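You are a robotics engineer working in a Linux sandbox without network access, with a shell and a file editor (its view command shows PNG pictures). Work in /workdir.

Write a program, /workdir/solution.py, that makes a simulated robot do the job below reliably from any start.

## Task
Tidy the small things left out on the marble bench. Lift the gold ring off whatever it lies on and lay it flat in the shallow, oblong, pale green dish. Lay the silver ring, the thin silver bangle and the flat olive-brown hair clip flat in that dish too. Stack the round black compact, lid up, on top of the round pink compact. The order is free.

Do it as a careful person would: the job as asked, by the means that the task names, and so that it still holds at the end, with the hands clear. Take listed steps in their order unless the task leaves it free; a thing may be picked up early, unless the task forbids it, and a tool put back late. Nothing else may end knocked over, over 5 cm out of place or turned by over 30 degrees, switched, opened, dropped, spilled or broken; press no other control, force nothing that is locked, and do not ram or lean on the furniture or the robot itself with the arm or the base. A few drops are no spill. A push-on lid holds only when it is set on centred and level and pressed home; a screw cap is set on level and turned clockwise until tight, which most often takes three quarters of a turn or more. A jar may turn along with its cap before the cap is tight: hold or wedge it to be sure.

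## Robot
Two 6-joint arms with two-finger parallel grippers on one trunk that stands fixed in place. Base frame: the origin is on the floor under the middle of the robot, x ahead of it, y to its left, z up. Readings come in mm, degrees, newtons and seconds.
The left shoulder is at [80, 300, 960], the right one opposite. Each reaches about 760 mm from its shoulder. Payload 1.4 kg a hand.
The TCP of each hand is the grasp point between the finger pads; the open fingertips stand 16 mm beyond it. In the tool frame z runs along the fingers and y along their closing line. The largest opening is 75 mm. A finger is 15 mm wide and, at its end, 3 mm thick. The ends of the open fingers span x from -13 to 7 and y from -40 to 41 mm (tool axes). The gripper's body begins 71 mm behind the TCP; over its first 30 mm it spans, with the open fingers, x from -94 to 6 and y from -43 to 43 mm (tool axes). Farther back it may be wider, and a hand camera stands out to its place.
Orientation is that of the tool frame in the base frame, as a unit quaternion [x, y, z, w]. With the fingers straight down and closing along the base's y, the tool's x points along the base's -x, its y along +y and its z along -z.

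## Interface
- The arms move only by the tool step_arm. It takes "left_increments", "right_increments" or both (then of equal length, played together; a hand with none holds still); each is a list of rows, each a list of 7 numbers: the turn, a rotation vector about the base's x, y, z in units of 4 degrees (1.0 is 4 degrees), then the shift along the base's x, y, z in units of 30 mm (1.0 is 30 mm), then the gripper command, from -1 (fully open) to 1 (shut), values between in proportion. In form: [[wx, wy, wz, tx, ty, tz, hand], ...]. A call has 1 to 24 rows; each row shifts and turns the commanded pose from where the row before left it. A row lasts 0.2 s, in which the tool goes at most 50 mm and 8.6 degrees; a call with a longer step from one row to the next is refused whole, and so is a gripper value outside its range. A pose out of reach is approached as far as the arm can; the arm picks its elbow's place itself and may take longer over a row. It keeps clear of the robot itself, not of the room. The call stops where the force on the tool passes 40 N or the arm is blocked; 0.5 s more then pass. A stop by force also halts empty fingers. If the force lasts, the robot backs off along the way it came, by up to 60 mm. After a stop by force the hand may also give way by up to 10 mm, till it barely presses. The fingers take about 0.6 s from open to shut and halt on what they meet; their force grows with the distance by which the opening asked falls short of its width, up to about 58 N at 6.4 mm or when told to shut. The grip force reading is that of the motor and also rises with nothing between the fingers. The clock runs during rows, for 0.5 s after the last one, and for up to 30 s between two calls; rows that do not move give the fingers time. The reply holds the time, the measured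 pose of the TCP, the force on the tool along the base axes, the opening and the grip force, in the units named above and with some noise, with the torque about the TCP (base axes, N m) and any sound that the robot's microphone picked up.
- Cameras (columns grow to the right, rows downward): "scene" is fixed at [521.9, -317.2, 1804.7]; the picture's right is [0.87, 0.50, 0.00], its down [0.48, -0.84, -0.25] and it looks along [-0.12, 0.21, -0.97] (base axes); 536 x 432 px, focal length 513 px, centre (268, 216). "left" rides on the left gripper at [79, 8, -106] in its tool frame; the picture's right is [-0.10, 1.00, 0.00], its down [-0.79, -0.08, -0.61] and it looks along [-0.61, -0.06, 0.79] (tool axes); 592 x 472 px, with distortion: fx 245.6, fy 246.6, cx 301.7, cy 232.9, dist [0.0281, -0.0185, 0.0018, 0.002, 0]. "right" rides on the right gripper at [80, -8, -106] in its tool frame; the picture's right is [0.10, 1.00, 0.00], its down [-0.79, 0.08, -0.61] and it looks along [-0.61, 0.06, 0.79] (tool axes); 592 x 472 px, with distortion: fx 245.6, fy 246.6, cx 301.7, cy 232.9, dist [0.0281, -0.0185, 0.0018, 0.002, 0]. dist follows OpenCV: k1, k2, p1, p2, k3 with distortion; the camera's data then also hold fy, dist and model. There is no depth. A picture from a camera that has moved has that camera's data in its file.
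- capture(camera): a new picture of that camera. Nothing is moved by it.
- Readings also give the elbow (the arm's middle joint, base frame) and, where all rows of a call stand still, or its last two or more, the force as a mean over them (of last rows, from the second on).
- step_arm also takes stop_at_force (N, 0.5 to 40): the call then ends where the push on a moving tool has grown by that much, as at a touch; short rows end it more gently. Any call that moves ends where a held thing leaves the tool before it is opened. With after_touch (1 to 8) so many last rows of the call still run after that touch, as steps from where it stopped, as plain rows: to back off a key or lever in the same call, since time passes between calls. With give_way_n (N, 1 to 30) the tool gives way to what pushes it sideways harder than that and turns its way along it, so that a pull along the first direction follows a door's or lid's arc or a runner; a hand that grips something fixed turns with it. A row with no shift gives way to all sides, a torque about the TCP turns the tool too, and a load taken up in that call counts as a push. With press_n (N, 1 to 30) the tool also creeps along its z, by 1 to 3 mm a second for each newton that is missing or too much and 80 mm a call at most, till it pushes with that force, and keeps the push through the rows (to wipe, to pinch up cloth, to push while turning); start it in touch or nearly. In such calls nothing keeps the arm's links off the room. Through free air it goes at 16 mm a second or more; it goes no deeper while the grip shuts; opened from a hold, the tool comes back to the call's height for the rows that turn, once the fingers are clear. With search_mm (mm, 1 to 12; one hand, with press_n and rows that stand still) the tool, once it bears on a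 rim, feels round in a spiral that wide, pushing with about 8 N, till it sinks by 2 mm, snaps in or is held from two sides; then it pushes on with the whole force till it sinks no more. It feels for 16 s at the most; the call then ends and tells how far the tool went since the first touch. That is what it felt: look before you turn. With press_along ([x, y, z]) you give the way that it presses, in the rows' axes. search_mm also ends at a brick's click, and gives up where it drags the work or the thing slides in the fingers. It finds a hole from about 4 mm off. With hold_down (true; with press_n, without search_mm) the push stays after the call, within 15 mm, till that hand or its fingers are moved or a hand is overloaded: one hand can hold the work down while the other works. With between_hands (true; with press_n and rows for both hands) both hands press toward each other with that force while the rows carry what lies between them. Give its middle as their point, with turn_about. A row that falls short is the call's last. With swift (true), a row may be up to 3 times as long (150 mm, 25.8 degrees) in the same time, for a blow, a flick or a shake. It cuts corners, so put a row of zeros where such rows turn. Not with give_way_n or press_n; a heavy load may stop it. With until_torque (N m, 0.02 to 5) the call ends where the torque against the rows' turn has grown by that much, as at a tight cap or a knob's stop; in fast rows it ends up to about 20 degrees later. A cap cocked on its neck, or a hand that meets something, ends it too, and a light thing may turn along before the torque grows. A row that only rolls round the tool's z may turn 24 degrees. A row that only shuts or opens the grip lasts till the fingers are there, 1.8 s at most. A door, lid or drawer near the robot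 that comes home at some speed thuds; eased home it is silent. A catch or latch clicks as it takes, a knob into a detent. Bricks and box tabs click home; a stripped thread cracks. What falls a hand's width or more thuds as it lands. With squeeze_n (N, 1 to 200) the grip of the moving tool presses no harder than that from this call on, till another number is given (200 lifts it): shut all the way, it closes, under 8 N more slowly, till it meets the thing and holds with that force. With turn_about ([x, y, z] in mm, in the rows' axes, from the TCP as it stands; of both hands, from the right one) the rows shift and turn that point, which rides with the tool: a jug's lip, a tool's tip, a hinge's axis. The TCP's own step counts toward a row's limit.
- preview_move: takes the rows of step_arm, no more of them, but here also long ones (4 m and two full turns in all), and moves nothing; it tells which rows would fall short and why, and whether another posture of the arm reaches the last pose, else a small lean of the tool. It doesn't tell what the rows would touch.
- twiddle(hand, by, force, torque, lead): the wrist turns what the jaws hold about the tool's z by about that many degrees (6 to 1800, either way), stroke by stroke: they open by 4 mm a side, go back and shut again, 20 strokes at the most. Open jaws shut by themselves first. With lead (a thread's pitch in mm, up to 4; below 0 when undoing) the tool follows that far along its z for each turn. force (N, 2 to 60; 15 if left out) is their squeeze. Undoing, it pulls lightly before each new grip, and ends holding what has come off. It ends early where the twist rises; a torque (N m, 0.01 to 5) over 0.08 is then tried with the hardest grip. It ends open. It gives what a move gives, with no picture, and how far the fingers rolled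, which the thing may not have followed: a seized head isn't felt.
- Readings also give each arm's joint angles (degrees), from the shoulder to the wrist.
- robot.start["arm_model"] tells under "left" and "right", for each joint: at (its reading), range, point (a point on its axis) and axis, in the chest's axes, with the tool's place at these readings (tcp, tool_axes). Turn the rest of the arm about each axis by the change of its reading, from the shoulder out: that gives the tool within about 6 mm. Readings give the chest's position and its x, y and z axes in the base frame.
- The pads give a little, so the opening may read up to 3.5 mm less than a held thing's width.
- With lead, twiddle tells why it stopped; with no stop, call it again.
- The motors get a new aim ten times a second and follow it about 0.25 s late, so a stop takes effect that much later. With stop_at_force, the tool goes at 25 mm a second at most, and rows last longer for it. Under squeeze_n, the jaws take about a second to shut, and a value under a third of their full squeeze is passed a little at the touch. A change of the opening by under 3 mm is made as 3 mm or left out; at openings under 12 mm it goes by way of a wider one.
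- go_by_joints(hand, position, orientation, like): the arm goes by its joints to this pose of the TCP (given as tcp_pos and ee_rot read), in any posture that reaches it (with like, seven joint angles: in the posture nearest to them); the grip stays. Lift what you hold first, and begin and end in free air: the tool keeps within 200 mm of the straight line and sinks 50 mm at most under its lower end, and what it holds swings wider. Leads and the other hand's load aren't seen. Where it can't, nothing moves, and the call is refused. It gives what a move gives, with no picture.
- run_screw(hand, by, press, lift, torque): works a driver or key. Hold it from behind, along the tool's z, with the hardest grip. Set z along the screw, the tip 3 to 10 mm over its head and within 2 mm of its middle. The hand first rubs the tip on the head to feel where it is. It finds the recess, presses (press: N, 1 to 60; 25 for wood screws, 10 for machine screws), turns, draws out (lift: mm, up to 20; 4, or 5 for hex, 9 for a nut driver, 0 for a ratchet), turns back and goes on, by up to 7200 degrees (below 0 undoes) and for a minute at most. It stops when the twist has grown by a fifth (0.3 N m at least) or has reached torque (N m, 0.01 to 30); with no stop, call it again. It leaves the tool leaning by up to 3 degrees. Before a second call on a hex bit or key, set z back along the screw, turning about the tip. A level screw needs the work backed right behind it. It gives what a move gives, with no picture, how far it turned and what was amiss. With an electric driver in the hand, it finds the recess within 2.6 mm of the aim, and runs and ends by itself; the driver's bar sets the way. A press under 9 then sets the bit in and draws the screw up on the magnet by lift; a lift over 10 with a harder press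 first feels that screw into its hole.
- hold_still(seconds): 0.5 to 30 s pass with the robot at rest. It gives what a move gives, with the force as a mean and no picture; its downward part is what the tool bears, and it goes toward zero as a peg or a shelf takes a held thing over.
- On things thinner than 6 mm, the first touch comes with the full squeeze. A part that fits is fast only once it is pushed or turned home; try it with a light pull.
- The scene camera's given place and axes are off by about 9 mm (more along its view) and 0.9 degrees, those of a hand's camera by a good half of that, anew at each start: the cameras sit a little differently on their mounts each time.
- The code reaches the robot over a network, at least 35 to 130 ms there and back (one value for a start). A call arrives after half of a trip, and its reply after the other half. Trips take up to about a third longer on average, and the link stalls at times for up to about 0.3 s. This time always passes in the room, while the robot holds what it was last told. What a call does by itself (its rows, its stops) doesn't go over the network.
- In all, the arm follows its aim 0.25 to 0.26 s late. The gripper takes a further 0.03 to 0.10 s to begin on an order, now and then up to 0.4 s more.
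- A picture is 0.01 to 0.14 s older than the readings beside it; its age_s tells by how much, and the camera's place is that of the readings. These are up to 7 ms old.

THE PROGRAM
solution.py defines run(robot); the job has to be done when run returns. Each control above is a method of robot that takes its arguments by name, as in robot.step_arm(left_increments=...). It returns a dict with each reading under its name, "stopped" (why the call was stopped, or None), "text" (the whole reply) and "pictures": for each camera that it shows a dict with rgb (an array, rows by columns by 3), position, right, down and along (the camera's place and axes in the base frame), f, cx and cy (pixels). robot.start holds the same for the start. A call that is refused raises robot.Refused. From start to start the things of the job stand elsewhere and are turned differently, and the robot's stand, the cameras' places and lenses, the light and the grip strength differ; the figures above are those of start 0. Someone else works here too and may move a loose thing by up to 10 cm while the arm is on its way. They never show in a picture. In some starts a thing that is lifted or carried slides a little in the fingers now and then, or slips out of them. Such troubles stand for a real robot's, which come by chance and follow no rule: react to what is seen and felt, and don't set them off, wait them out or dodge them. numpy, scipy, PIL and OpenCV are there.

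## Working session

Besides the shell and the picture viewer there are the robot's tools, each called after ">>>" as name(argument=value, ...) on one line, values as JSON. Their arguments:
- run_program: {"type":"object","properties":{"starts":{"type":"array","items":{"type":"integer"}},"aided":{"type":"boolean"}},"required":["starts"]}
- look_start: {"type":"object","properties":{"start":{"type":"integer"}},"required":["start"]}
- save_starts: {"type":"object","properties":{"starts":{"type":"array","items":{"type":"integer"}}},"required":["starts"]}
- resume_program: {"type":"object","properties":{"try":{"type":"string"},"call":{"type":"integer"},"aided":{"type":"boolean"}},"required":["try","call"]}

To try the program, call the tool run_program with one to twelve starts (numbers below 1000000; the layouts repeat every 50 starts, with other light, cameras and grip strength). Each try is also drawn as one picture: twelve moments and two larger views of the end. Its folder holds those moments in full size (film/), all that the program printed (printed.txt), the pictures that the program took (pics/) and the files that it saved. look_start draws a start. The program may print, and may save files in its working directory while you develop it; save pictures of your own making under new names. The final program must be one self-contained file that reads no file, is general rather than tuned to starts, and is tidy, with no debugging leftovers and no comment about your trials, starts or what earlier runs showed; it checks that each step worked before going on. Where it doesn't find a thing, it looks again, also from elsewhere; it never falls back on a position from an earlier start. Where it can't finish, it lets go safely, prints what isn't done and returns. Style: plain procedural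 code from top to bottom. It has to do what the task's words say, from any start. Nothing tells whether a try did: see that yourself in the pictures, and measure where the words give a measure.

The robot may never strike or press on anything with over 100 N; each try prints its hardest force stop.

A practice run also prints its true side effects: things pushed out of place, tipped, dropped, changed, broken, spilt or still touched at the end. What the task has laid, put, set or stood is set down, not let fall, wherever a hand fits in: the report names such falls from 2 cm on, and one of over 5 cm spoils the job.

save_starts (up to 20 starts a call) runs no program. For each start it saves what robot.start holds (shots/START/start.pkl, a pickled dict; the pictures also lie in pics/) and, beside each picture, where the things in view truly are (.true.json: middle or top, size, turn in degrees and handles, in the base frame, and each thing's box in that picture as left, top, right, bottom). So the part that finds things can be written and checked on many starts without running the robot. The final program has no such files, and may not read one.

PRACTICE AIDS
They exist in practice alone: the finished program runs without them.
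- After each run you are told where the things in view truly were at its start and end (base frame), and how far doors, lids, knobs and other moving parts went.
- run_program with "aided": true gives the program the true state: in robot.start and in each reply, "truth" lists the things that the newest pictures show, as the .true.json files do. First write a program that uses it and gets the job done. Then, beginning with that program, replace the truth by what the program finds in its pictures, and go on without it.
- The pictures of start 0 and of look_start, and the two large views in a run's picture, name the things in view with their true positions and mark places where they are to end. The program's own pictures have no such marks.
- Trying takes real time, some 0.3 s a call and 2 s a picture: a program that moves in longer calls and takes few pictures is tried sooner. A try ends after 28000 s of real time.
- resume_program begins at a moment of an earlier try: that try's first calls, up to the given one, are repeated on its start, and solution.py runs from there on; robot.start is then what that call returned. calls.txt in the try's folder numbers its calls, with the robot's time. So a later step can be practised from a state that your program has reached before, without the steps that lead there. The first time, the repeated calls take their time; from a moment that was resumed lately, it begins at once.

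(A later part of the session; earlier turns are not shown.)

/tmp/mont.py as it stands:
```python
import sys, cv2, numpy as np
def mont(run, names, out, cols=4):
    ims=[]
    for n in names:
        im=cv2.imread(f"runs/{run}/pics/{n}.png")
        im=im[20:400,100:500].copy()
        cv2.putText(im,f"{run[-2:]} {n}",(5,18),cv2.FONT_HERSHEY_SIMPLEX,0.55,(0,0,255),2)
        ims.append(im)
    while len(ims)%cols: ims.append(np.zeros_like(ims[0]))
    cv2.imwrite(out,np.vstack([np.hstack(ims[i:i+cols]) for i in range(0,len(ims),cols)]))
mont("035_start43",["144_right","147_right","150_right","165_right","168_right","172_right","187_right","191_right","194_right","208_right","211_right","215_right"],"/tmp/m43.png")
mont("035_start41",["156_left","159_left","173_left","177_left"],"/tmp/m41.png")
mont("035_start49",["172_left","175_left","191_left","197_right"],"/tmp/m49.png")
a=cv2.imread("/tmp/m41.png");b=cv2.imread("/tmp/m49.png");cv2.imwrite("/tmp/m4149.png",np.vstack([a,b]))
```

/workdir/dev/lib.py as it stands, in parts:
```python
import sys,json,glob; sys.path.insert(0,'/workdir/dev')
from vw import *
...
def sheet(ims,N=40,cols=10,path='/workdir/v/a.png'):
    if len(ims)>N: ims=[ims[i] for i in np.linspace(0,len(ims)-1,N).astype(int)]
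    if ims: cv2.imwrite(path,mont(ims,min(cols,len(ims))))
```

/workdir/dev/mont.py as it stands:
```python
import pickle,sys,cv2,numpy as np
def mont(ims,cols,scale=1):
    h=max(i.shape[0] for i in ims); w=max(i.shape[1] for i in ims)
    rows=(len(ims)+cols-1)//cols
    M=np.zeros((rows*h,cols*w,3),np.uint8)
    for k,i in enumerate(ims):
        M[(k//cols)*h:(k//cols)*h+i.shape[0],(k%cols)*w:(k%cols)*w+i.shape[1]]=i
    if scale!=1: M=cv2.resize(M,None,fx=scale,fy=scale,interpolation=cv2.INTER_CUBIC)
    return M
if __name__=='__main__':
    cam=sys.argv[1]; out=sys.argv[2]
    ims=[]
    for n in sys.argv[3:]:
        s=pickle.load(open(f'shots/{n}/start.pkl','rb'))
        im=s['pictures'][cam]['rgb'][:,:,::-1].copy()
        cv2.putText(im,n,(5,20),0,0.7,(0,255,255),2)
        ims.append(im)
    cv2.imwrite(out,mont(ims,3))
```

>>> run_program(starts=[20043,20149,20241,20326,20412,20519,20637,20704,20810,20917,21047,21124], aided=false)

```text
start 20043: the program ran to its end; ended at 296 s after 176 calls; force stops 0; side effects: none; picture: runs/041_start20043/film.png
truly, at the start (base frame, mm): gold ring middle [550.0, 30.0, 871.0], turned -90.0 degrees; jewellery dish top [665.0, -30.0, 854.0], turned -90.0 degrees; silver ring middle [540.0, -40.0, 853.0], turned -164.0 degrees; bangle middle [589.0, -243.0, 854.0], turned -13.0 degrees; hair clip middle [630.0, 252.0, 854.0], turned -44.0 degrees; powder compact middle [532.0, 165.0, 855.0], turned -159.0 degrees; powder compact middle [550.0, 30.0, 855.0], turned -90.0 degrees; compact lid middle [532.0, 165.0, 865.0], turned to -0.0 degrees (shut 0.0, open 115.0); compact lid middle [550.0, 30.0, 865.0], turned to -0.0 degrees (shut 0.0, open 115.0); hair clip jaw middle [632.0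, 250.0, 857.0], turned to -0.0 degrees (shut 0.0, open 28.0)
truly, at the end (base frame, mm): gold ring middle [640.0, -7.0, 857.0], turned -106.0 degrees; jewellery dish top [665.0, -30.0, 854.0], turned -90.0 degrees; silver ring middle [662.0, -51.0, 857.0], turned -169.0 degrees; bangle middle [666.0, -57.0, 858.0], turned 4.0 degrees; hair clip middle [659.0, 9.0, 858.0], turned -27.0 degrees; powder compact middle [550.0, 27.0, 873.0], turned -176.0 degrees; powder compact middle [550.0, 30.0, 855.0], turned -90.0 degrees
truly, parts that move: compact lid turns from 0 (shut) to 115 (open) degrees: -0 at the start, -0 to -0 on the way, -0 at the end; compact lid turns from 0 (shut) to 115 (open) degrees: -0 at the start, -0 to -0 on the way, -0 at the end; hair clip jaw turns from 0 (shut) to 28 (open) degrees: -0 at the start, -0 to -0 on the way, -0 at the end; Sunday lid turns from 0 (shut) to 120 (open) degrees: -0 at the start, -0 to -0 on the way, -0 at the end; hand wash bottle pump slides from 0 (shut) to 12 (open) mm: -0 at the start, -0 to -0 on the way, -0 at the end; compact lid turns from 0 (shut) to 115 (open) degrees: -0 at the start, -0 to -0 on the way, -0 at the end; electric toothbrush button slides from 0 (shut) to 2 (open) mm: -0 at the start, -0 to -0 on the way, -0 at the end; compact lid turns from 0 (shut) to 115 (open) degrees: 0 at the start, 0 to 0 on the way, 0 at the end
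All five things are in their places.

start 20149: the program ran to its end; ended at 283 s after 181 calls; force stops 0; side effects: none; picture: runs/041_start20149/film.png
truly, at the start (base frame, mm): gold ring middle [450.0, 30.0, 871.0], turned -90.0 degrees; jewellery dish top [565.0, -30.0, 854.0], turned -90.0 degrees; silver ring middle [401.0, -111.0, 853.0], turned -135.0 degrees; bangle middle [565.0, -183.0, 854.0], turned -20.0 degrees; hair clip middle [475.0, 113.0, 854.0], turned 107.0 degrees; powder compact middle [534.0, 208.0, 855.0], turned 57.0 degrees; powder compact middle [450.0, 30.0, 855.0], turned -90.0 degrees; compact lid middle [450.0, 30.0, 865.0], turned to -0.0 degrees (shut 0.0, open 115.0); hair clip jaw middle [474.0, 116.0, 857.0], turned to -0.0 degrees (shut 0.0, open 28.0); jewellery dish middle [565.0, -30.0, 858.0], turned -90.0 degrees; sponge middle [720.0, -260.0, 866.0]; compact lid middle [534.0, 208.0, 865.0], turned to -0.0 degrees (shut 0.0, open 115.0); face cloth middle [757.0, -442.0, 853.0], its own corners [[658.0, -338.0, 853.0], [652.0, -536.0, 853.0], [851.0, -542.0, 853.0], [857.0, -345.0, 853.0]], 100% lying open; dental drawer middle [567.0, -615.0, 697.0], slid to 0.0 (shut 0.0, open 336.0)
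truly, at the end (base frame, mm): gold ring middle [586.0, -12.0, 857.0], turned -72.0 degrees; jewellery dish top [565.0, -30.0, 854.0], turned -90.0 degrees; silver ring middle [564.0, -57.0, 857.0], turned -143.0 degrees; bangle middle [564.0, -57.0, 858.0], turned 8.0 degrees; hair clip middle [559.0, 15.0, 858.0], turned -180.0 degrees; powder compact middle [450.0, 29.0, 873.0], turned 34.0 degrees; powder compact middle [450.0, 30.0, 855.0], turned -90.0 degrees
truly, parts that move: compact lid turns from 0 (shut) to 115 (open) degrees: -0 at the start, -0 to -0 on the way, -0 at the end; hair clip jaw turns from 0 (shut) to 28 (open) degrees: -0 at the start, -0 to -0 on the way, -0 at the end; compact lid turns from 0 (shut) to 115 (open) degrees: -0 at the start, -0 to -0 on the way, -0 at the end; dental drawer slides from 0 (shut) to 336 (open) mm: 0 at the start, 0 to 0 on the way, 0 at the end; compact lid turns from 0 (shut) to 115 (open) degrees: -0 at the start, -0 to -0 on the way, -0 at the end; Sunday lid turns from 0 (shut) to 120 (open) degrees: -0 at the start, -0 to -0 on the way, -0 at the end; Saturday lid turns from 0 (shut) to 120 (open) degrees: -0 at the start, -0 to -0 on the way, -0 at the end; Friday lid turns from 0 (shut) to 120 (open) degrees: -0 at the start, -0 to -0 on the way, -0 at the end
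All five things are in their places.

start 20241: the program ran to its end; ended at 271 s after 169 calls; force stops 0; side effects: none; picture: runs/041_start20241/film.png
truly, at the start (base frame, mm): gold ring middle [450.0, 30.0, 871.0], turned -90.0 degrees; jewellery dish top [565.0, -30.0, 854.0], turned -90.0 degrees; silver ring middle [483.0, -149.0, 853.0], turned -75.0 degrees; bangle middle [571.0, -288.0, 854.0], turned -174.0 degrees; hair clip middle [481.0, 215.0, 854.0], turned -70.0 degrees; powder compact middle [558.0, 107.0, 855.0], turned -9.0 degrees; powder compact middle [450.0, 30.0, 855.0], turned -90.0 degrees; hair clip jaw middle [482.0, 212.0, 857.0], turned to -0.0 degrees (shut 0.0, open 28.0); compact lid middle [450.0, 30.0, 865.0], turned to -0.0 degrees (shut 0.0, open 115.0); compact lid middle [558.0, 107.0, 865.0], turned to -0.0 degrees (shut 0.0, open 115.0); jewellery dish middle [565.0, -30.0, 858.0], turned -90.0 degrees; Sunday lid middle [497.0, 596.0, 876.0], turned to -0.0 degrees (shut 0.0, open 120.0); travel bottle cap middle [710.0, 280.0, 968.0], turned -80.0 degrees; Saturday lid middle [497.0, 631.0, 876.0], turned to -0.0 degrees (shut 0.0, open 120.0); travel bottle middle [710.0, 280.0, 911.0], turned -80.0 degrees; mixing cup middle [700.0, 170.0, 885.0], turned -90.0 degrees
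truly, at the end (base frame, mm): gold ring middle [588.0, -11.0, 857.0], turned -85.0 degrees; jewellery dish top [565.0, -30.0, 854.0], turned -90.0 degrees; silver ring middle [565.0, -59.0, 857.0], turned -69.0 degrees; bangle middle [562.0, -58.0, 858.0], turned -135.0 degrees; hair clip middle [561.0, 16.0, 858.0], turned 0.0 degrees; powder compact middle [447.0, 31.0, 873.0], turned -23.0 degrees; powder compact middle [450.0, 32.0, 855.0], turned -90.0 degrees
truly, parts that move: hair clip jaw turns from 0 (shut) to 28 (open) degrees: -0 at the start, -0 to -0 on the way, -0 at the end; compact lid turns from 0 (shut) to 115 (open) degrees: -0 at the start, -0 to -0 on the way, -0 at the end; compact lid turns from 0 (shut) to 115 (open) degrees: -0 at the start, -0 to -0 on the way, -0 at the end; Sunday lid turns from 0 (shut) to 120 (open) degrees: -0 at the start, -0 to -0 on the way, -0 at the end; Saturday lid turns from 0 (shut) to 120 (open) degrees: -0 at the start, -0 to -0 on the way, -0 at the end; Friday lid turns from 0 (shut) to 120 (open) degrees: -0 at the start, -0 to -0 on the way, -0 at the end; Thursday lid turns from 0 (shut) to 120 (open) degrees: -0 at the start, -0 to -0 on the way, -0 at the end; Wednesday lid turns from 0 (shut) to 120 (open) degrees: -0 at the start, -0 to -0 on the way, -0 at the end
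All five things are in their places.

start 20326: the program ran to its end; ended at 293 s after 174 calls; force stops 0; side effects: none; picture: runs/041_start20326/film.png
truly, at the start (base frame, mm): gold ring middle [450.0, -20.0, 871.0], turned -90.0 degrees; jewellery dish top [565.0, -80.0, 854.0], turned -90.0 degrees; silver ring middle [547.0, -193.0, 853.0], turned -28.0 degrees; bangle middle [536.0, -315.0, 854.0], turned -19.0 degrees; hair clip middle [411.0, 118.0, 854.0], turned 151.0 degrees; powder compact middle [513.0, 131.0, 855.0], turned 30.0 degrees; powder compact middle [450.0, -20.0, 855.0], turned -90.0 degrees; hair clip jaw middle [409.0, 119.0, 857.0], turned to -0.0 degrees (shut 0.0, open 28.0); compact lid middle [450.0, -20.0, 865.0], turned to -0.0 degrees (shut 0.0, open 115.0); compact lid middle [513.0, 131.0, 865.0], turned to -0.0 degrees (shut 0.0, open 115.0); Sunday lid middle [497.0, 546.0, 876.0], turned to -0.0 degrees (shut 0.0, open 120.0); jewellery dish middle [565.0, -80.0, 858.0], turned -90.0 degrees; Saturday lid middle [497.0, 581.0, 876.0], turned to -0.0 degrees (shut 0.0, open 120.0); Friday lid middle [497.0, 615.0, 876.0], turned to -0.0 degrees (shut 0.0, open 120.0); travel bottle cap middle [710.0, 230.0, 968.0], turned -80.0 degrees; Thursday lid middle [497.0, 650.0, 876.0], turned to -0.0 degrees (shut 0.0, open 120.0)
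truly, at the end (base frame, mm): gold ring middle [544.0, -56.0, 857.0], turned -55.0 degrees; jewellery dish top [565.0, -80.0, 854.0], turned -90.0 degrees; silver ring middle [563.0, -104.0, 857.0], turned -18.0 degrees; bangle middle [560.0, -103.0, 858.0], turned 13.0 degrees; hair clip middle [555.0, -38.0, 858.0], turned 164.0 degrees; powder compact middle [449.0, -21.0, 873.0], turned 11.0 degrees; powder compact middle [451.0, -21.0, 855.0], turned -90.0 degrees
truly, parts that move: hair clip jaw turns from 0 (shut) to 28 (open) degrees: -0 at the start, -0 to -0 on the way, -0 at the end; compact lid turns from 0 (shut) to 115 (open) degrees: -0 at the start, -0 to -0 on the way, -0 at the end; compact lid turns from 0 (shut) to 115 (open) degrees: -0 at the start, -0 to -0 on the way, -0 at the end; Sunday lid turns from 0 (shut) to 120 (open) degrees: -0 at the start, -0 to -0 on the way, -0 at the end; Saturday lid turns from 0 (shut) to 120 (open) degrees: -0 at the start, -0 to -0 on the way, -0 at the end; Friday lid turns from 0 (shut) to 120 (open) degrees: -0 at the start, -0 to -0 on the way, -0 at the end; Thursday lid turns from 0 (shut) to 120 (open) degrees: -0 at the start, -0 to -0 on the way, -0 at the end; Wednesday lid turns from 0 (shut) to 120 (open) degrees: -0 at the start, -0 to -0 on the way, -0 at the end
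All five things are in their places.

start 20412: the program ran to its end; ended at 279 s after 167 calls; force stops 0; side effects: none; picture: runs/041_start20412/film.png
truly, at the start (base frame, mm): gold ring middle [450.0, 30.0, 871.0], turned -90.0 degrees; jewellery dish top [565.0, -30.0, 854.0], turned -90.0 degrees; silver ring middle [568.0, -139.0, 853.0], turned -116.0 degrees; bangle middle [537.0, -317.0, 854.0], turned -30.0 degrees; hair clip middle [452.0, 233.0, 854.0], turned -92.0 degrees; powder compact middle [454.0, 134.0, 855.0], turned 66.0 degrees; powder compact middle [450.0, 30.0, 855.0], turned -90.0 degrees; compact lid middle [454.0, 134.0, 865.0], turned to -0.0 degrees (shut 0.0, open 115.0); compact lid middle [450.0, 30.0, 865.0], turned to -0.0 degrees (shut 0.0, open 115.0); hair clip jaw middle [452.0, 230.0, 857.0], turned to -0.0 degrees (shut 0.0, open 28.0); jewellery dish middle [565.0, -30.0, 858.0], turned -90.0 degrees
truly, at the end (base frame, mm): gold ring middle [586.0, -13.0, 857.0], turned -84.0 degrees; jewellery dish top [565.0, -30.0, 854.0], turned -90.0 degrees; silver ring middle [560.0, -55.0, 857.0], turned -108.0 degrees; bangle middle [560.0, -56.0, 858.0], turned 3.0 degrees; hair clip middle [562.0, 15.0, 858.0], turned 1.0 degrees; powder compact middle [450.0, 28.0, 873.0], turned 54.0 degrees; powder compact middle [450.0, 30.0, 855.0], turned -90.0 degrees
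truly, parts that move: compact lid turns from 0 (shut) to 115 (open) degrees: -0 at the start, -0 to -0 on the way, -0 at the end; compact lid turns from 0 (shut) to 115 (open) degrees: -0 at the start, -0 to -0 on the way, -0 at the end; hair clip jaw turns from 0 (shut) to 28 (open) degrees: -0 at the start, -0 to -0 on the way, -0 at the end; Sunday lid turns from 0 (shut) to 120 (open) degrees: -0 at the start, -0 to -0 on the way, -0 at the end; hand wash bottle pump slides from 0 (shut) to 12 (open) mm: -0 at the start, -0 to -0 on the way, -0 at the end; compact lid turns from 0 (shut) to 115 (open) degrees: -0 at the start, -0 to -0 on the way, -0 at the end; Saturday lid turns from 0 (shut) to 120 (open) degrees: -0 at the start, -0 to -0 on the way, -0 at the end; Friday lid turns from 0 (shut) to 120 (open) degrees: -0 at the start, -0 to -0 on the way, -0 at the end
All five things are in their places.

start 20519: the program ran to its end; ended at 297 s after 198 calls; force stops 0; side effects: none; picture: runs/041_start20519/film.png
truly, at the start (base frame, mm): gold ring middle [550.0, 130.0, 871.0], turned -90.0 degrees; jewellery dish top [665.0, 70.0, 854.0], turned -90.0 degrees; silver ring middle [495.0, -27.0, 853.0], turned -131.0 degrees; bangle middle [536.0, -186.0, 854.0], turned 32.0 degrees; hair clip middle [650.0, 330.0, 854.0], turned 142.0 degrees; powder compact middle [541.0, 233.0, 855.0], turned 41.0 degrees; powder compact middle [550.0, 130.0, 855.0], turned -90.0 degrees; compact lid middle [541.0, 233.0, 865.0], turned to -0.0 degrees (shut 0.0, open 115.0); compact lid middle [550.0, 130.0, 865.0], turned to -0.0 degrees (shut 0.0, open 115.0); hair clip jaw middle [648.0, 332.0, 857.0], turned to -0.0 degrees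 (shut 0.0, open 28.0); dental drawer middle [667.0, -515.0, 697.0], slid to 0.0 (shut 0.0, open 336.0); jewellery dish middle [665.0, 70.0, 858.0], turned -90.0 degrees; sponge middle [820.0, -160.0, 866.0]
truly, at the end (base frame, mm): gold ring middle [643.0, 46.0, 857.0], turned -113.0 degrees; jewellery dish top [665.0, 70.0, 854.0], turned -90.0 degrees; silver ring middle [666.0, 89.0, 857.0], turned -122.0 degrees; bangle middle [669.0, 89.0, 858.0], turned 82.0 degrees; hair clip middle [659.0, 16.0, 858.0], turned 171.0 degrees; powder compact middle [552.0, 130.0, 873.0], turned 29.0 degrees; powder compact middle [553.0, 131.0, 855.0], turned -90.0 degrees
truly, parts that move: compact lid turns from 0 (shut) to 115 (open) degrees: -0 at the start, -0 to -0 on the way, -0 at the end; compact lid turns from 0 (shut) to 115 (open) degrees: -0 at the start, -0 to -0 on the way, -0 at the end; hair clip jaw turns from 0 (shut) to 28 (open) degrees: -0 at the start, -0 to -0 on the way, -0 at the end; dental drawer slides from 0 (shut) to 336 (open) mm: 0 at the start, 0 to 0 on the way, 0 at the end; compact lid turns from 0 (shut) to 115 (open) degrees: -0 at the start, -0 to -0 on the way, -0 at the end; body care cupboard door turns from 0 (shut) to 95 (open) degrees: 0 at the start, 0 to 0 on the way, 0 at the end; compact lid turns from 0 (shut) to 115 (open) degrees: -0 at the start, -0 to -0 on the way, -0 at the end; compact lid turns from 0 (shut) to 115 (open) degrees: -0 at the start, -0 to -0 on the way, -0 at the end
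All five things are in their places.

start 20637: the program ran to its end; ended at 284 s after 170 calls; force stops 0; side effects: none; picture: runs/041_start20637/film.png
truly, at the start (base frame, mm): gold ring middle [450.0, 30.0, 871.0], turned -90.0 degrees; jewellery dish top [565.0, -30.0, 854.0], turned -90.0 degrees; silver ring middle [480.0, -132.0, 853.0], turned 24.0 degrees; bangle middle [456.0, -315.0, 854.0], turned 6.0 degrees; hair clip middle [585.0, 139.0, 854.0], turned -107.0 degrees; powder compact middle [495.0, 229.0, 855.0], turned -95.0 degrees; powder compact middle [450.0, 30.0, 855.0], turned -90.0 degrees; compact lid middle [450.0, 30.0, 865.0], turned to -0.0 degrees (shut 0.0, open 115.0); compact lid middle [495.0, 229.0, 865.0], turned to -0.0 degrees (shut 0.0, open 115.0); jewellery dish middle [565.0, -30.0, 858.0], turned -90.0 degrees; hair clip jaw middle [584.0, 136.0, 857.0], turned to -0.0 degrees (shut 0.0, open 28.0)
truly, at the end (base frame, mm): gold ring middle [547.0, 16.0, 857.0], turned -130.0 degrees; jewellery dish top [565.0, -30.0, 854.0], turned -90.0 degrees; silver ring middle [564.0, -57.0, 857.0], turned 26.0 degrees; bangle middle [561.0, -56.0, 858.0], turned 52.0 degrees; hair clip middle [565.0, 4.0, 858.0], turned -151.0 degrees; powder compact middle [446.0, 30.0, 873.0], turned -115.0 degrees; powder compact middle [450.0, 29.0, 855.0], turned -90.0 degrees
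truly, parts that move: compact lid turns from 0 (shut) to 115 (open) degrees: -0 at the start, -0 to -0 on the way, -0 at the end; compact lid turns from 0 (shut) to 115 (open) degrees: -0 at the start, -0 to -0 on the way, -0 at the end; hair clip jaw turns from 0 (shut) to 28 (open) degrees: -0 at the start, -0 to -0 on the way, -0 at the end; Sunday lid turns from 0 (shut) to 120 (open) degrees: -0 at the start, -0 to -0 on the way, -0 at the end; Saturday lid turns from 0 (shut) to 120 (open) degrees: -0 at the start, -0 to -0 on the way, -0 at the end; compact lid turns from 0 (shut) to 115 (open) degrees: -0 at the start, -0 to -0 on the way, -0 at the end; hand wash bottle pump slides from 0 (shut) to 12 (open) mm: -0 at the start, -0 to -0 on the way, -0 at the end; electric toothbrush button slides from 0 (shut) to 2 (open) mm: -0 at the start, -0 to -0 on the way, -0 at the end
All five things are in their places.

start 20704: the program ran to its end; ended at 302 s after 180 calls; force stops 0; side effects: none; picture: runs/041_start20704/film.png
truly, at the start (base frame, mm): gold ring middle [550.0, 30.0, 871.0], turned -90.0 degrees; jewellery dish top [665.0, -30.0, 854.0], turned -90.0 degrees; silver ring middle [581.0, -123.0, 853.0], turned 44.0 degrees; bangle middle [531.0, -220.0, 854.0], turned 86.0 degrees; hair clip middle [519.0, 107.0, 854.0], turned 151.0 degrees; powder compact middle [657.0, 204.0, 855.0], turned 128.0 degrees; powder compact middle [550.0, 30.0, 855.0], turned -90.0 degrees; hair clip jaw middle [517.0, 108.0, 857.0], turned to -0.0 degrees (shut 0.0, open 28.0); compact lid middle [550.0, 30.0, 865.0], turned to -0.0 degrees (shut 0.0, open 115.0); compact lid middle [657.0, 204.0, 865.0], turned to -0.0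 degrees (shut 0.0, open 115.0); jewellery dish middle [665.0, -30.0, 858.0], turned -90.0 degrees
truly, at the end (base frame, mm): gold ring middle [640.0, -17.0, 857.0], turned -73.0 degrees; jewellery dish top [665.0, -30.0, 854.0], turned -90.0 degrees; silver ring middle [669.0, -47.0, 857.0], turned 47.0 degrees; bangle middle [672.0, -50.0, 858.0], turned 60.0 degrees; hair clip middle [662.0, 15.0, 858.0], turned 175.0 degrees; powder compact middle [548.0, 29.0, 873.0], turned 108.0 degrees; powder compact middle [550.0, 30.0, 855.0], turned -90.0 degrees
truly, parts that move: hair clip jaw turns from 0 (shut) to 28 (open) degrees: -0 at the start, -0 to -0 on the way, -0 at the end; compact lid turns from 0 (shut) to 115 (open) degrees: -0 at the start, -0 to -0 on the way, -0 at the end; compact lid turns from 0 (shut) to 115 (open) degrees: -0 at the start, -0 to -0 on the way, -0 at the end; compact lid turns from 0 (shut) to 115 (open) degrees: -0 at the start, -0 to -0 on the way, -0 at the end; Sunday lid turns from 0 (shut) to 120 (open) degrees: -0 at the start, -0 to -0 on the way, -0 at the end; hand wash bottle pump slides from 0 (shut) to 12 (open) mm: -0 at the start, -0 to -0 on the way, -0 at the end; Saturday lid turns from 0 (shut) to 120 (open) degrees: -0 at the start, -0 to -0 on the way, -0 at the end; body care cupboard door turns from 0 (shut) to 95 (open) degrees: 0 at the start, 0 to 0 on the way, 0 at the end
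All five things are in their places.

start 20810: the program ran to its end; ended at 282 s after 170 calls; force stops 0; side effects: none; picture: runs/041_start20810/film.png
truly, at the start (base frame, mm): gold ring middle [400.0, -20.0, 871.0], turned -90.0 degrees; jewellery dish top [515.0, -80.0, 854.0], turned -90.0 degrees; silver ring middle [366.0, -184.0, 853.0], turned 174.0 degrees; bangle middle [617.0, -220.0, 854.0], turned 92.0 degrees; hair clip middle [451.0, 198.0, 854.0], turned 25.0 degrees; powder compact middle [435.0, 110.0, 855.0], turned -81.0 degrees; powder compact middle [400.0, -20.0, 855.0], turned -90.0 degrees; compact lid middle [400.0, -20.0, 865.0], turned to -0.0 degrees (shut 0.0, open 115.0); hair clip jaw middle [453.0, 199.0, 857.0], turned to -0.0 degrees (shut 0.0, open 28.0); compact lid middle [435.0, 110.0, 865.0], turned to -0.0 degrees (shut 0.0, open 115.0); jewellery dish middle [515.0, -80.0, 858.0], turned -90.0 degrees; Sunday lid middle [447.0, 546.0, 876.0], turned to -0.0 degrees (shut 0.0, open 120.0); Saturday lid middle [447.0, 581.0, 876.0], turned to -0.0 degrees (shut 0.0, open 120.0); travel bottle cap middle [660.0, 230.0, 968.0], turned -80.0 degrees; Friday lid middle [447.0, 615.0, 876.0], turned to -0.0 degrees (shut 0.0, open 120.0); travel bottle middle [660.0, 230.0, 911.0], turned -80.0 degrees
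truly, at the end (base frame, mm): gold ring middle [497.0, -63.0, 857.0], turned -51.0 degrees; jewellery dish top [515.0, -80.0, 854.0], turned -90.0 degrees; silver ring middle [520.0, -110.0, 857.0], turned 172.0 degrees; bangle middle [515.0, -107.0, 858.0], turned 152.0 degrees; hair clip middle [514.0, -35.0, 858.0], turned -6.0 degrees; powder compact middle [399.0, -21.0, 873.0], turned -98.0 degrees; powder compact middle [401.0, -21.0, 855.0], turned -90.0 degrees
truly, parts that move: compact lid turns from 0 (shut) to 115 (open) degrees: -0 at the start, -0 to -0 on the way, -0 at the end; hair clip jaw turns from 0 (shut) to 28 (open) degrees: -0 at the start, -0 to -0 on the way, -0 at the end; compact lid turns from 0 (shut) to 115 (open) degrees: -0 at the start, -0 to -0 on the way, -0 at the end; Sunday lid turns from 0 (shut) to 120 (open) degrees: -0 at the start, -0 to -0 on the way, -0 at the end; Saturday lid turns from 0 (shut) to 120 (open) degrees: -0 at the start, -0 to -0 on the way, -0 at the end; Friday lid turns from 0 (shut) to 120 (open) degrees: -0 at the start, -0 to -0 on the way, -0 at the end; Thursday lid turns from 0 (shut) to 120 (open) degrees: -0 at the start, -0 to -0 on the way, -0 at the end; Wednesday lid turns from 0 (shut) to 120 (open) degrees: -0 at the start, -0 to -0 on the way, -0 at the end
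All five things are in their places.

start 20917: the program ran to its end; ended at 270 s after 169 calls; force stops 0; side effects: none; picture: runs/041_start20917/film.png
truly, at the start (base frame, mm): gold ring middle [450.0, 30.0, 871.0], turned -90.0 degrees; jewellery dish top [565.0, -30.0, 854.0], turned -90.0 degrees; silver ring middle [412.0, -58.0, 853.0], turned -102.0 degrees; bangle middle [544.0, -169.0, 854.0], turned 157.0 degrees; hair clip middle [557.0, 89.0, 854.0], turned 180.0 degrees; powder compact middle [507.0, 243.0, 855.0], turned -123.0 degrees; powder compact middle [450.0, 30.0, 855.0], turned -90.0 degrees; compact lid middle [450.0, 30.0, 865.0], turned to -0.0 degrees (shut 0.0, open 115.0); compact lid middle [507.0, 243.0, 865.0], turned to -0.0 degrees (shut 0.0, open 115.0); hair clip jaw middle [554.0, 89.0, 857.0], turned to -0.0 degrees (shut 0.0, open 28.0); jewellery dish middle [565.0, -30.0, 858.0], turned -90.0 degrees
truly, at the end (base frame, mm): gold ring middle [587.0, -14.0, 857.0], turned -73.0 degrees; jewellery dish top [565.0, -30.0, 854.0], turned -90.0 degrees; silver ring middle [562.0, -63.0, 857.0], turned -114.0 degrees; bangle middle [559.0, -59.0, 858.0], turned -173.0 degrees; hair clip middle [556.0, 14.0, 858.0], turned 179.0 degrees; powder compact middle [450.0, 27.0, 873.0], turned -150.0 degrees; powder compact middle [451.0, 30.0, 855.0], turned -90.0 degrees
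truly, parts that move: compact lid turns from 0 (shut) to 115 (open) degrees: -0 at the start, -0 to -0 on the way, -0 at the end; compact lid turns from 0 (shut) to 115 (open) degrees: -0 at the start, -0 to -0 on the way, -0 at the end; hair clip jaw turns from 0 (shut) to 28 (open) degrees: -0 at the start, -0 to -0 on the way, -0 at the end; compact lid turns from 0 (shut) to 115 (open) degrees: -0 at the start, -0 to -0 on the way, -0 at the end; hand wash bottle pump slides from 0 (shut) to 12 (open) mm: -0 at the start, -0 to -0 on the way, -0 at the end; electric toothbrush button slides from 0 (shut) to 2 (open) mm: -0 at the start, -0 to -0 on the way, -0 at the end; Sunday lid turns from 0 (shut) to 120 (open) degrees: -0 at the start, -0 to -0 on the way, -0 at the end; Saturday lid turns from 0 (shut) to 120 (open) degrees: -0 at the start, -0 to -0 on the way, -0 at the end
All five things are in their places.

start 21047: the program ran to its end; ended at 266 s after 167 calls; force stops 0; side effects: none; picture: runs/041_start21047/film.png
truly, at the start (base frame, mm): gold ring middle [450.0, 30.0, 871.0], turned -90.0 degrees; jewellery dish top [565.0, -30.0, 854.0], turned -90.0 degrees; silver ring middle [459.0, -140.0, 853.0], turned -64.0 degrees; bangle middle [426.0, -237.0, 854.0], turned -28.0 degrees; hair clip middle [487.0, 236.0, 854.0], turned -136.0 degrees; powder compact middle [583.0, 143.0, 855.0], turned -1.0 degrees; powder compact middle [450.0, 30.0, 855.0], turned -90.0 degrees; hair clip jaw middle [485.0, 234.0, 857.0], turned to -0.0 degrees (shut 0.0, open 28.0); compact lid middle [450.0, 30.0, 865.0], turned to -0.0 degrees (shut 0.0, open 115.0); jewellery dish middle [565.0, -30.0, 858.0], turned -90.0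 degrees; compact lid middle [583.0, 143.0, 865.0], turned to -0.0 degrees (shut 0.0, open 115.0); Sunday lid middle [497.0, 596.0, 876.0], turned to -0.0 degrees (shut 0.0, open 120.0); travel bottle cap middle [710.0, 280.0, 968.0], turned -80.0 degrees; Saturday lid middle [497.0, 631.0, 876.0], turned to -0.0 degrees (shut 0.0, open 120.0); travel bottle middle [710.0, 280.0, 911.0], turned -80.0 degrees; Friday lid middle [497.0, 665.0, 876.0], turned to -0.0 degrees (shut 0.0, open 120.0)
truly, at the end (base frame, mm): gold ring middle [584.0, -13.0, 857.0], turned -72.0 degrees; jewellery dish top [565.0, -30.0, 854.0], turned -90.0 degrees; silver ring middle [558.0, -56.0, 857.0], turned -59.0 degrees; bangle middle [563.0, -55.0, 858.0], turned 6.0 degrees; hair clip middle [559.0, 15.0, 858.0], turned -179.0 degrees; powder compact middle [448.0, 32.0, 873.0], turned -18.0 degrees; powder compact middle [450.0, 33.0, 855.0], turned -90.0 degrees
truly, parts that move: hair clip jaw turns from 0 (shut) to 28 (open) degrees: -0 at the start, -0 to -0 on the way, -0 at the end; compact lid turns from 0 (shut) to 115 (open) degrees: -0 at the start, -0 to -0 on the way, -0 at the end; compact lid turns from 0 (shut) to 115 (open) degrees: -0 at the start, -0 to -0 on the way, -0 at the end; Sunday lid turns from 0 (shut) to 120 (open) degrees: -0 at the start, -0 to -0 on the way, -0 at the end; Saturday lid turns from 0 (shut) to 120 (open) degrees: -0 at the start, -0 to -0 on the way, -0 at the end; Friday lid turns from 0 (shut) to 120 (open) degrees: -0 at the start, -0 to -0 on the way, -0 at the end; compact lid turns from 0 (shut) to 115 (open) degrees: -0 at the start, -0 to -0 on the way, -0 at the end; Thursday lid turns from 0 (shut) to 120 (open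) degrees: -0 at the start, -0 to -0 on the way, -0 at the end
All five things are in their places.

start 21124: the program ran to its end; ended at 327 s after 202 calls; force stops 0; side effects: none; picture: runs/041_start21124/film.png
truly, at the start (base frame, mm): gold ring middle [450.0, 30.0, 871.0], turned -90.0 degrees; jewellery dish top [565.0, -30.0, 854.0], turned -90.0 degrees; silver ring middle [414.0, -48.0, 853.0], turned -14.0 degrees; bangle middle [465.0, -191.0, 854.0], turned 65.0 degrees; hair clip middle [441.0, 262.0, 854.0], turned -99.0 degrees; powder compact middle [560.0, 210.0, 855.0], turned -99.0 degrees; powder compact middle [450.0, 30.0, 855.0], turned -90.0 degrees; compact lid middle [450.0, 30.0, 865.0], turned to -0.0 degrees (shut 0.0, open 115.0); hair clip jaw middle [441.0, 259.0, 857.0], turned to -0.0 degrees (shut 0.0, open 28.0); jewellery dish middle [565.0, -30.0, 858.0], turned -90.0 degrees; compact lid middle [560.0, 210.0, 865.0], turned to -0.0 degrees (shut 0.0, open 115.0)
truly, at the end (base frame, mm): gold ring middle [587.0, -17.0, 857.0], turned -73.0 degrees; jewellery dish top [565.0, -30.0, 854.0], turned -90.0 degrees; silver ring middle [565.0, -59.0, 857.0], turned -17.0 degrees; bangle middle [565.0, -56.0, 858.0], turned 91.0 degrees; hair clip middle [560.0, 12.0, 858.0], turned 169.0 degrees; powder compact middle [448.0, 31.0, 873.0], turned -124.0 degrees; powder compact middle [450.0, 31.0, 855.0], turned -90.0 degrees
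truly, parts that move: compact lid turns from 0 (shut) to 115 (open) degrees: -0 at the start, -0 to -0 on the way, -0 at the end; hair clip jaw turns from 0 (shut) to 28 (open) degrees: -0 at the start, -0 to -0 on the way, -0 at the end; compact lid turns from 0 (shut) to 115 (open) degrees: -0 at the start, -0 to -0 on the way, -0 at the end; compact lid turns from 0 (shut) to 115 (open) degrees: -0 at the start, -0 to -0 on the way, 0 at the end; Sunday lid turns from 0 (shut) to 120 (open) degrees: -0 at the start, -0 to -0 on the way, -0 at the end; Saturday lid turns from 0 (shut) to 120 (open) degrees: -0 at the start, -0 to -0 on the way, -0 at the end; hand wash bottle pump slides from 0 (shut) to 12 (open) mm: -0 at the start, -0 to -0 on the way, -0 at the end; Friday lid turns from 0 (shut) to 120 (open) degrees: -0 at the start, -0 to -0 on the way, -0 at the end
All five things are in their places.
```

```bash
cd /workdir; md5sum solution.py; ls runs/041_start21124 runs/041_start21124/film | head -40; head -30 runs/041_start21124/calls.txt; ls dev
```

```text
2bf09e1ba2de624f9ba40c34abd2d626  solution.py
runs/041_start21124:
calls.txt
film
film.png
pics
printed.txt
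solution.py

runs/041_start21124/film:
00_0s.png
01_21s.png
02_40s.png
03_62s.png
04_79s.png
05_103s.png
06_121s.png
07_153s.png
08_183s.png
09_230s.png
10_269s.png
11_327s.png
1 3.8 s step_arm
2 7.9 s step_arm
3 8.0 s capture
4 14.6 s step_arm
5 15.7 s hold_still
6 15.8 s capture
7 21.4 s step_arm
8 22.6 s hold_still
9 22.7 s capture
10 29.5 s step_arm
11 33.4 s step_arm
12 34.5 s hold_still
13 34.6 s capture
14 39.7 s step_arm
15 40.9 s hold_still
16 41.0 s capture
17 44.1 s step_arm
18 45.2 s hold_still
19 45.4 s capture
20 47.6 s step_arm
21 48.7 s hold_still
22 48.9 s capture
23 50.8 s step_arm
24 52.3 s step_arm
25 53.7 s step_arm
26 55.1 s step_arm
27 56.0 s step_arm
28 57.6 s step_arm
29 59.6 s step_arm
30 62.1 s step_arm
build.py
c1.py
c2.py
c3.py
c4.py
chk.py
core.py
d1.py
d2.py
d3.py
det.py
drop.py
ds.py
e1.py
e2.py
e3.py
e4.py
e5.py
e6.py
e7.py
e8.py
e9.py
ed.py
ev.sh
f1.py
f2.py
f3.py
f4.py
g1.py
j1.py
j2.py
j3.py
j4.py
j5.py
kin.py
lib.py
mkrel.py
mont.py
mv.py
o1.py
p.py
pl.py
plot.py
q.py
r1.py
rb.py
rc.py
rd.py
re_.py
resume.py
rf.py
rg.py
rh.py
s1.py
sc.py
show.py
sum.sh
t1.py
tail.py
tr.py
vis.py
vw.py
w1.py
w2.py
```

View /workdir/runs/041_start21124/film.png

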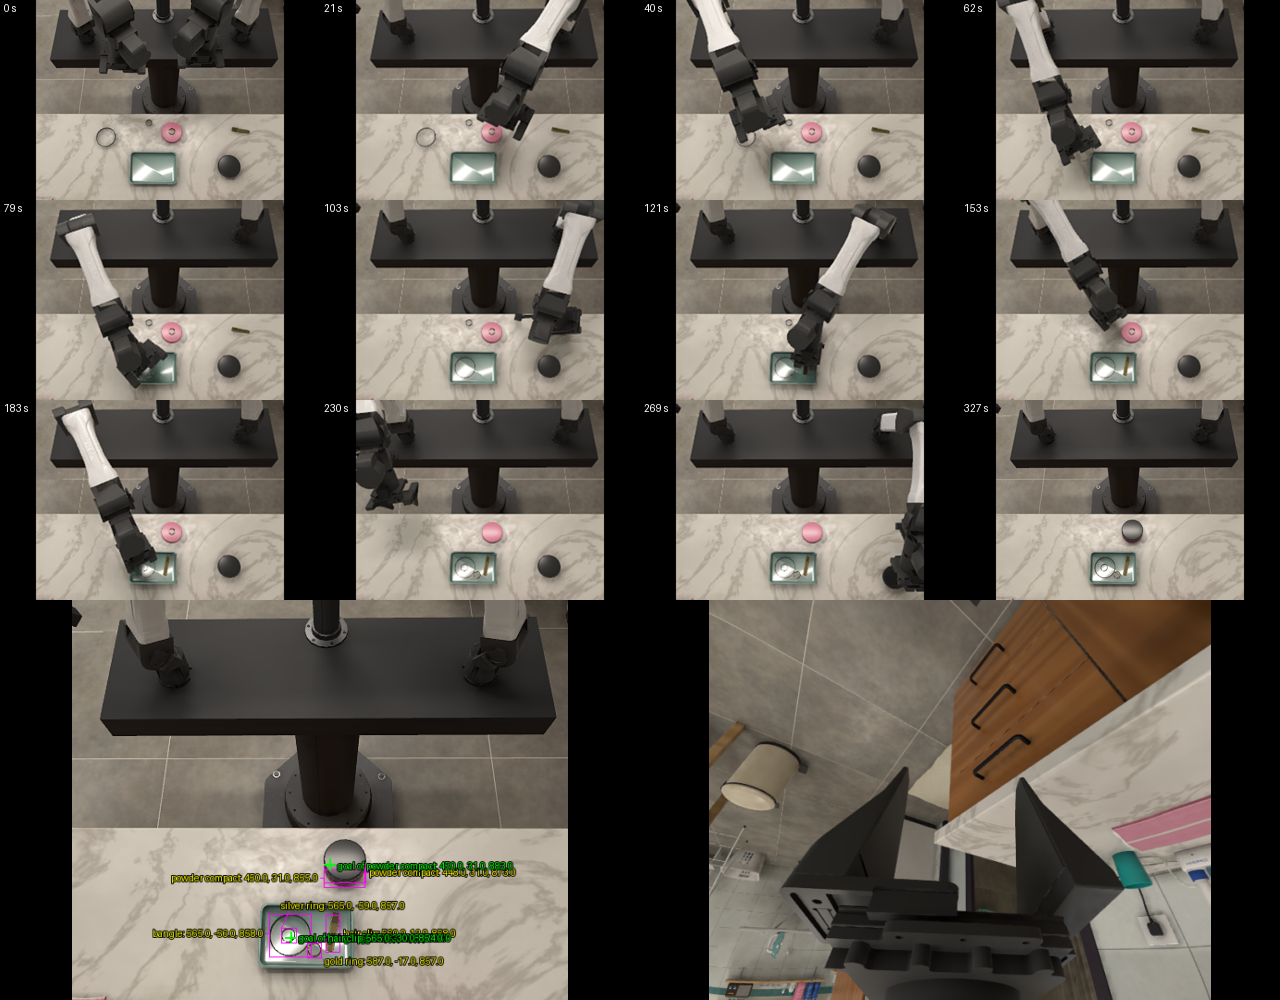

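```bash
cd /workdir && for r in 041_start21124 041_start20519; do echo $r; grep capture runs/$r/calls.txt | awk '{printf "%s@%s ",$1,$2}'; echo; ls runs/$r/pics | grep png | tr '\n' ' '; echo; done
cat > dev/sheet.py <<'EOF'
# contact sheet of a run's own pictures: sheet.py RUN out.png [from to]
import sys,glob,cv2,os; sys.path.insert(0,'/workdir/dev')
from mont import mont
run=sys.argv[1]; fs=[f for f in sorted(glob.glob(f'/workdir/runs/{run}/pics/*.png')) if '/000_' not in f]
caps=[l.split() for l in open(f'/workdir/runs/{run}/calls.txt') if 'capture' in l]
a,b=(int(sys.argv[3]),int(sys.argv[4])) if len(sys.argv)>3 else (0,999)
w=int(sys.argv[5]) if len(sys.argv)>5 else 260
ims=[]
for k,(f,c) in enumerate(zip(fs,caps)):
    if a<=k<b:
        im=cv2.resize(cv2.imread(f),(w,w*4//5),interpolation=cv2.INTER_AREA); cv2.putText(im,f'{k} c{c[0]} {c[1]}s {os.path.basename(f)[4:5]}',(3,13),0,.45,(0,255,0)); ims.append(im)
cv2.imwrite(sys.argv[2],mont(ims,min(1560//w,len(ims))))
EOF
python3 dev/sheet.py 041_start21124 v/a.png 20 40 390; python3 dev/sheet.py 041_start20519 v/b.png
```

```text
041_start21124
3@8.0 6@15.8 9@22.7 13@34.6 16@41.0 19@45.4 22@48.9 33@65.8 44@82.0 49@94.0 52@97.7 65@119.0 76@133.4 81@146.5 84@149.9 95@166.6 107@184.3 110@188.3 113@191.8 126@210.7 136@224.7 142@238.5 145@241.8 150@248.6 153@252.8 156@256.3 167@274.1 170@277.7 173@280.8 186@302.2 195@314.8 198@318.6 201@321.7 
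000_left.png 000_right.png 000_scene.png 004_scene.png 008_left.png 012_left.png 017_right.png 022_right.png 026_right.png 029_right.png 043_right.png 057_right.png 064_left.png 068_left.png 084_left.png 097_left.png 104_right.png 107_right.png 120_right.png 134_right.png 137_right.png 140_right.png 155_right.png 166_right.png 173_left.png 176_left.png 182_left.png 185_left.png 189_left.png 201_left.png 204_left.png 207_left.png 222_left.png 231_left.png 235_left.png 238_left.png 
041_start20519
5@9.9 8@19.4 11@25.6 15@38.7 18@44.7 21@49.7 24@52.9 36@70.3 49@87.6 55@101.7 58@104.7 71@122.6 84@137.7 87@142.5 90@145.8 102@165.1 110@176.0 113@180.4 116@183.6 129@202.7 138@214.5 141@218.8 144@222.0 157@240.1 166@252.7 169@256.7 172@259.7 183@274.9 191@285.6 194@288.5 197@291.6 
000_left.png 000_right.png 000_scene.png 006_scene.png 010_left.png 014_left.png 020_right.png 024_right.png 027_right.png 031_right.png 046_right.png 062_right.png 070_left.png 073_left.png 089_left.png 104_left.png 108_left.png 111_left.png 125_left.png 134_left.png 138_left.png 141_left.png 156_left.png 166_left.png 169_left.png 172_left.png 187_left.png 197_left.png 200_left.png 203_left.png 215_left.png 224_left.png 227_left.png 230_left.png 
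```

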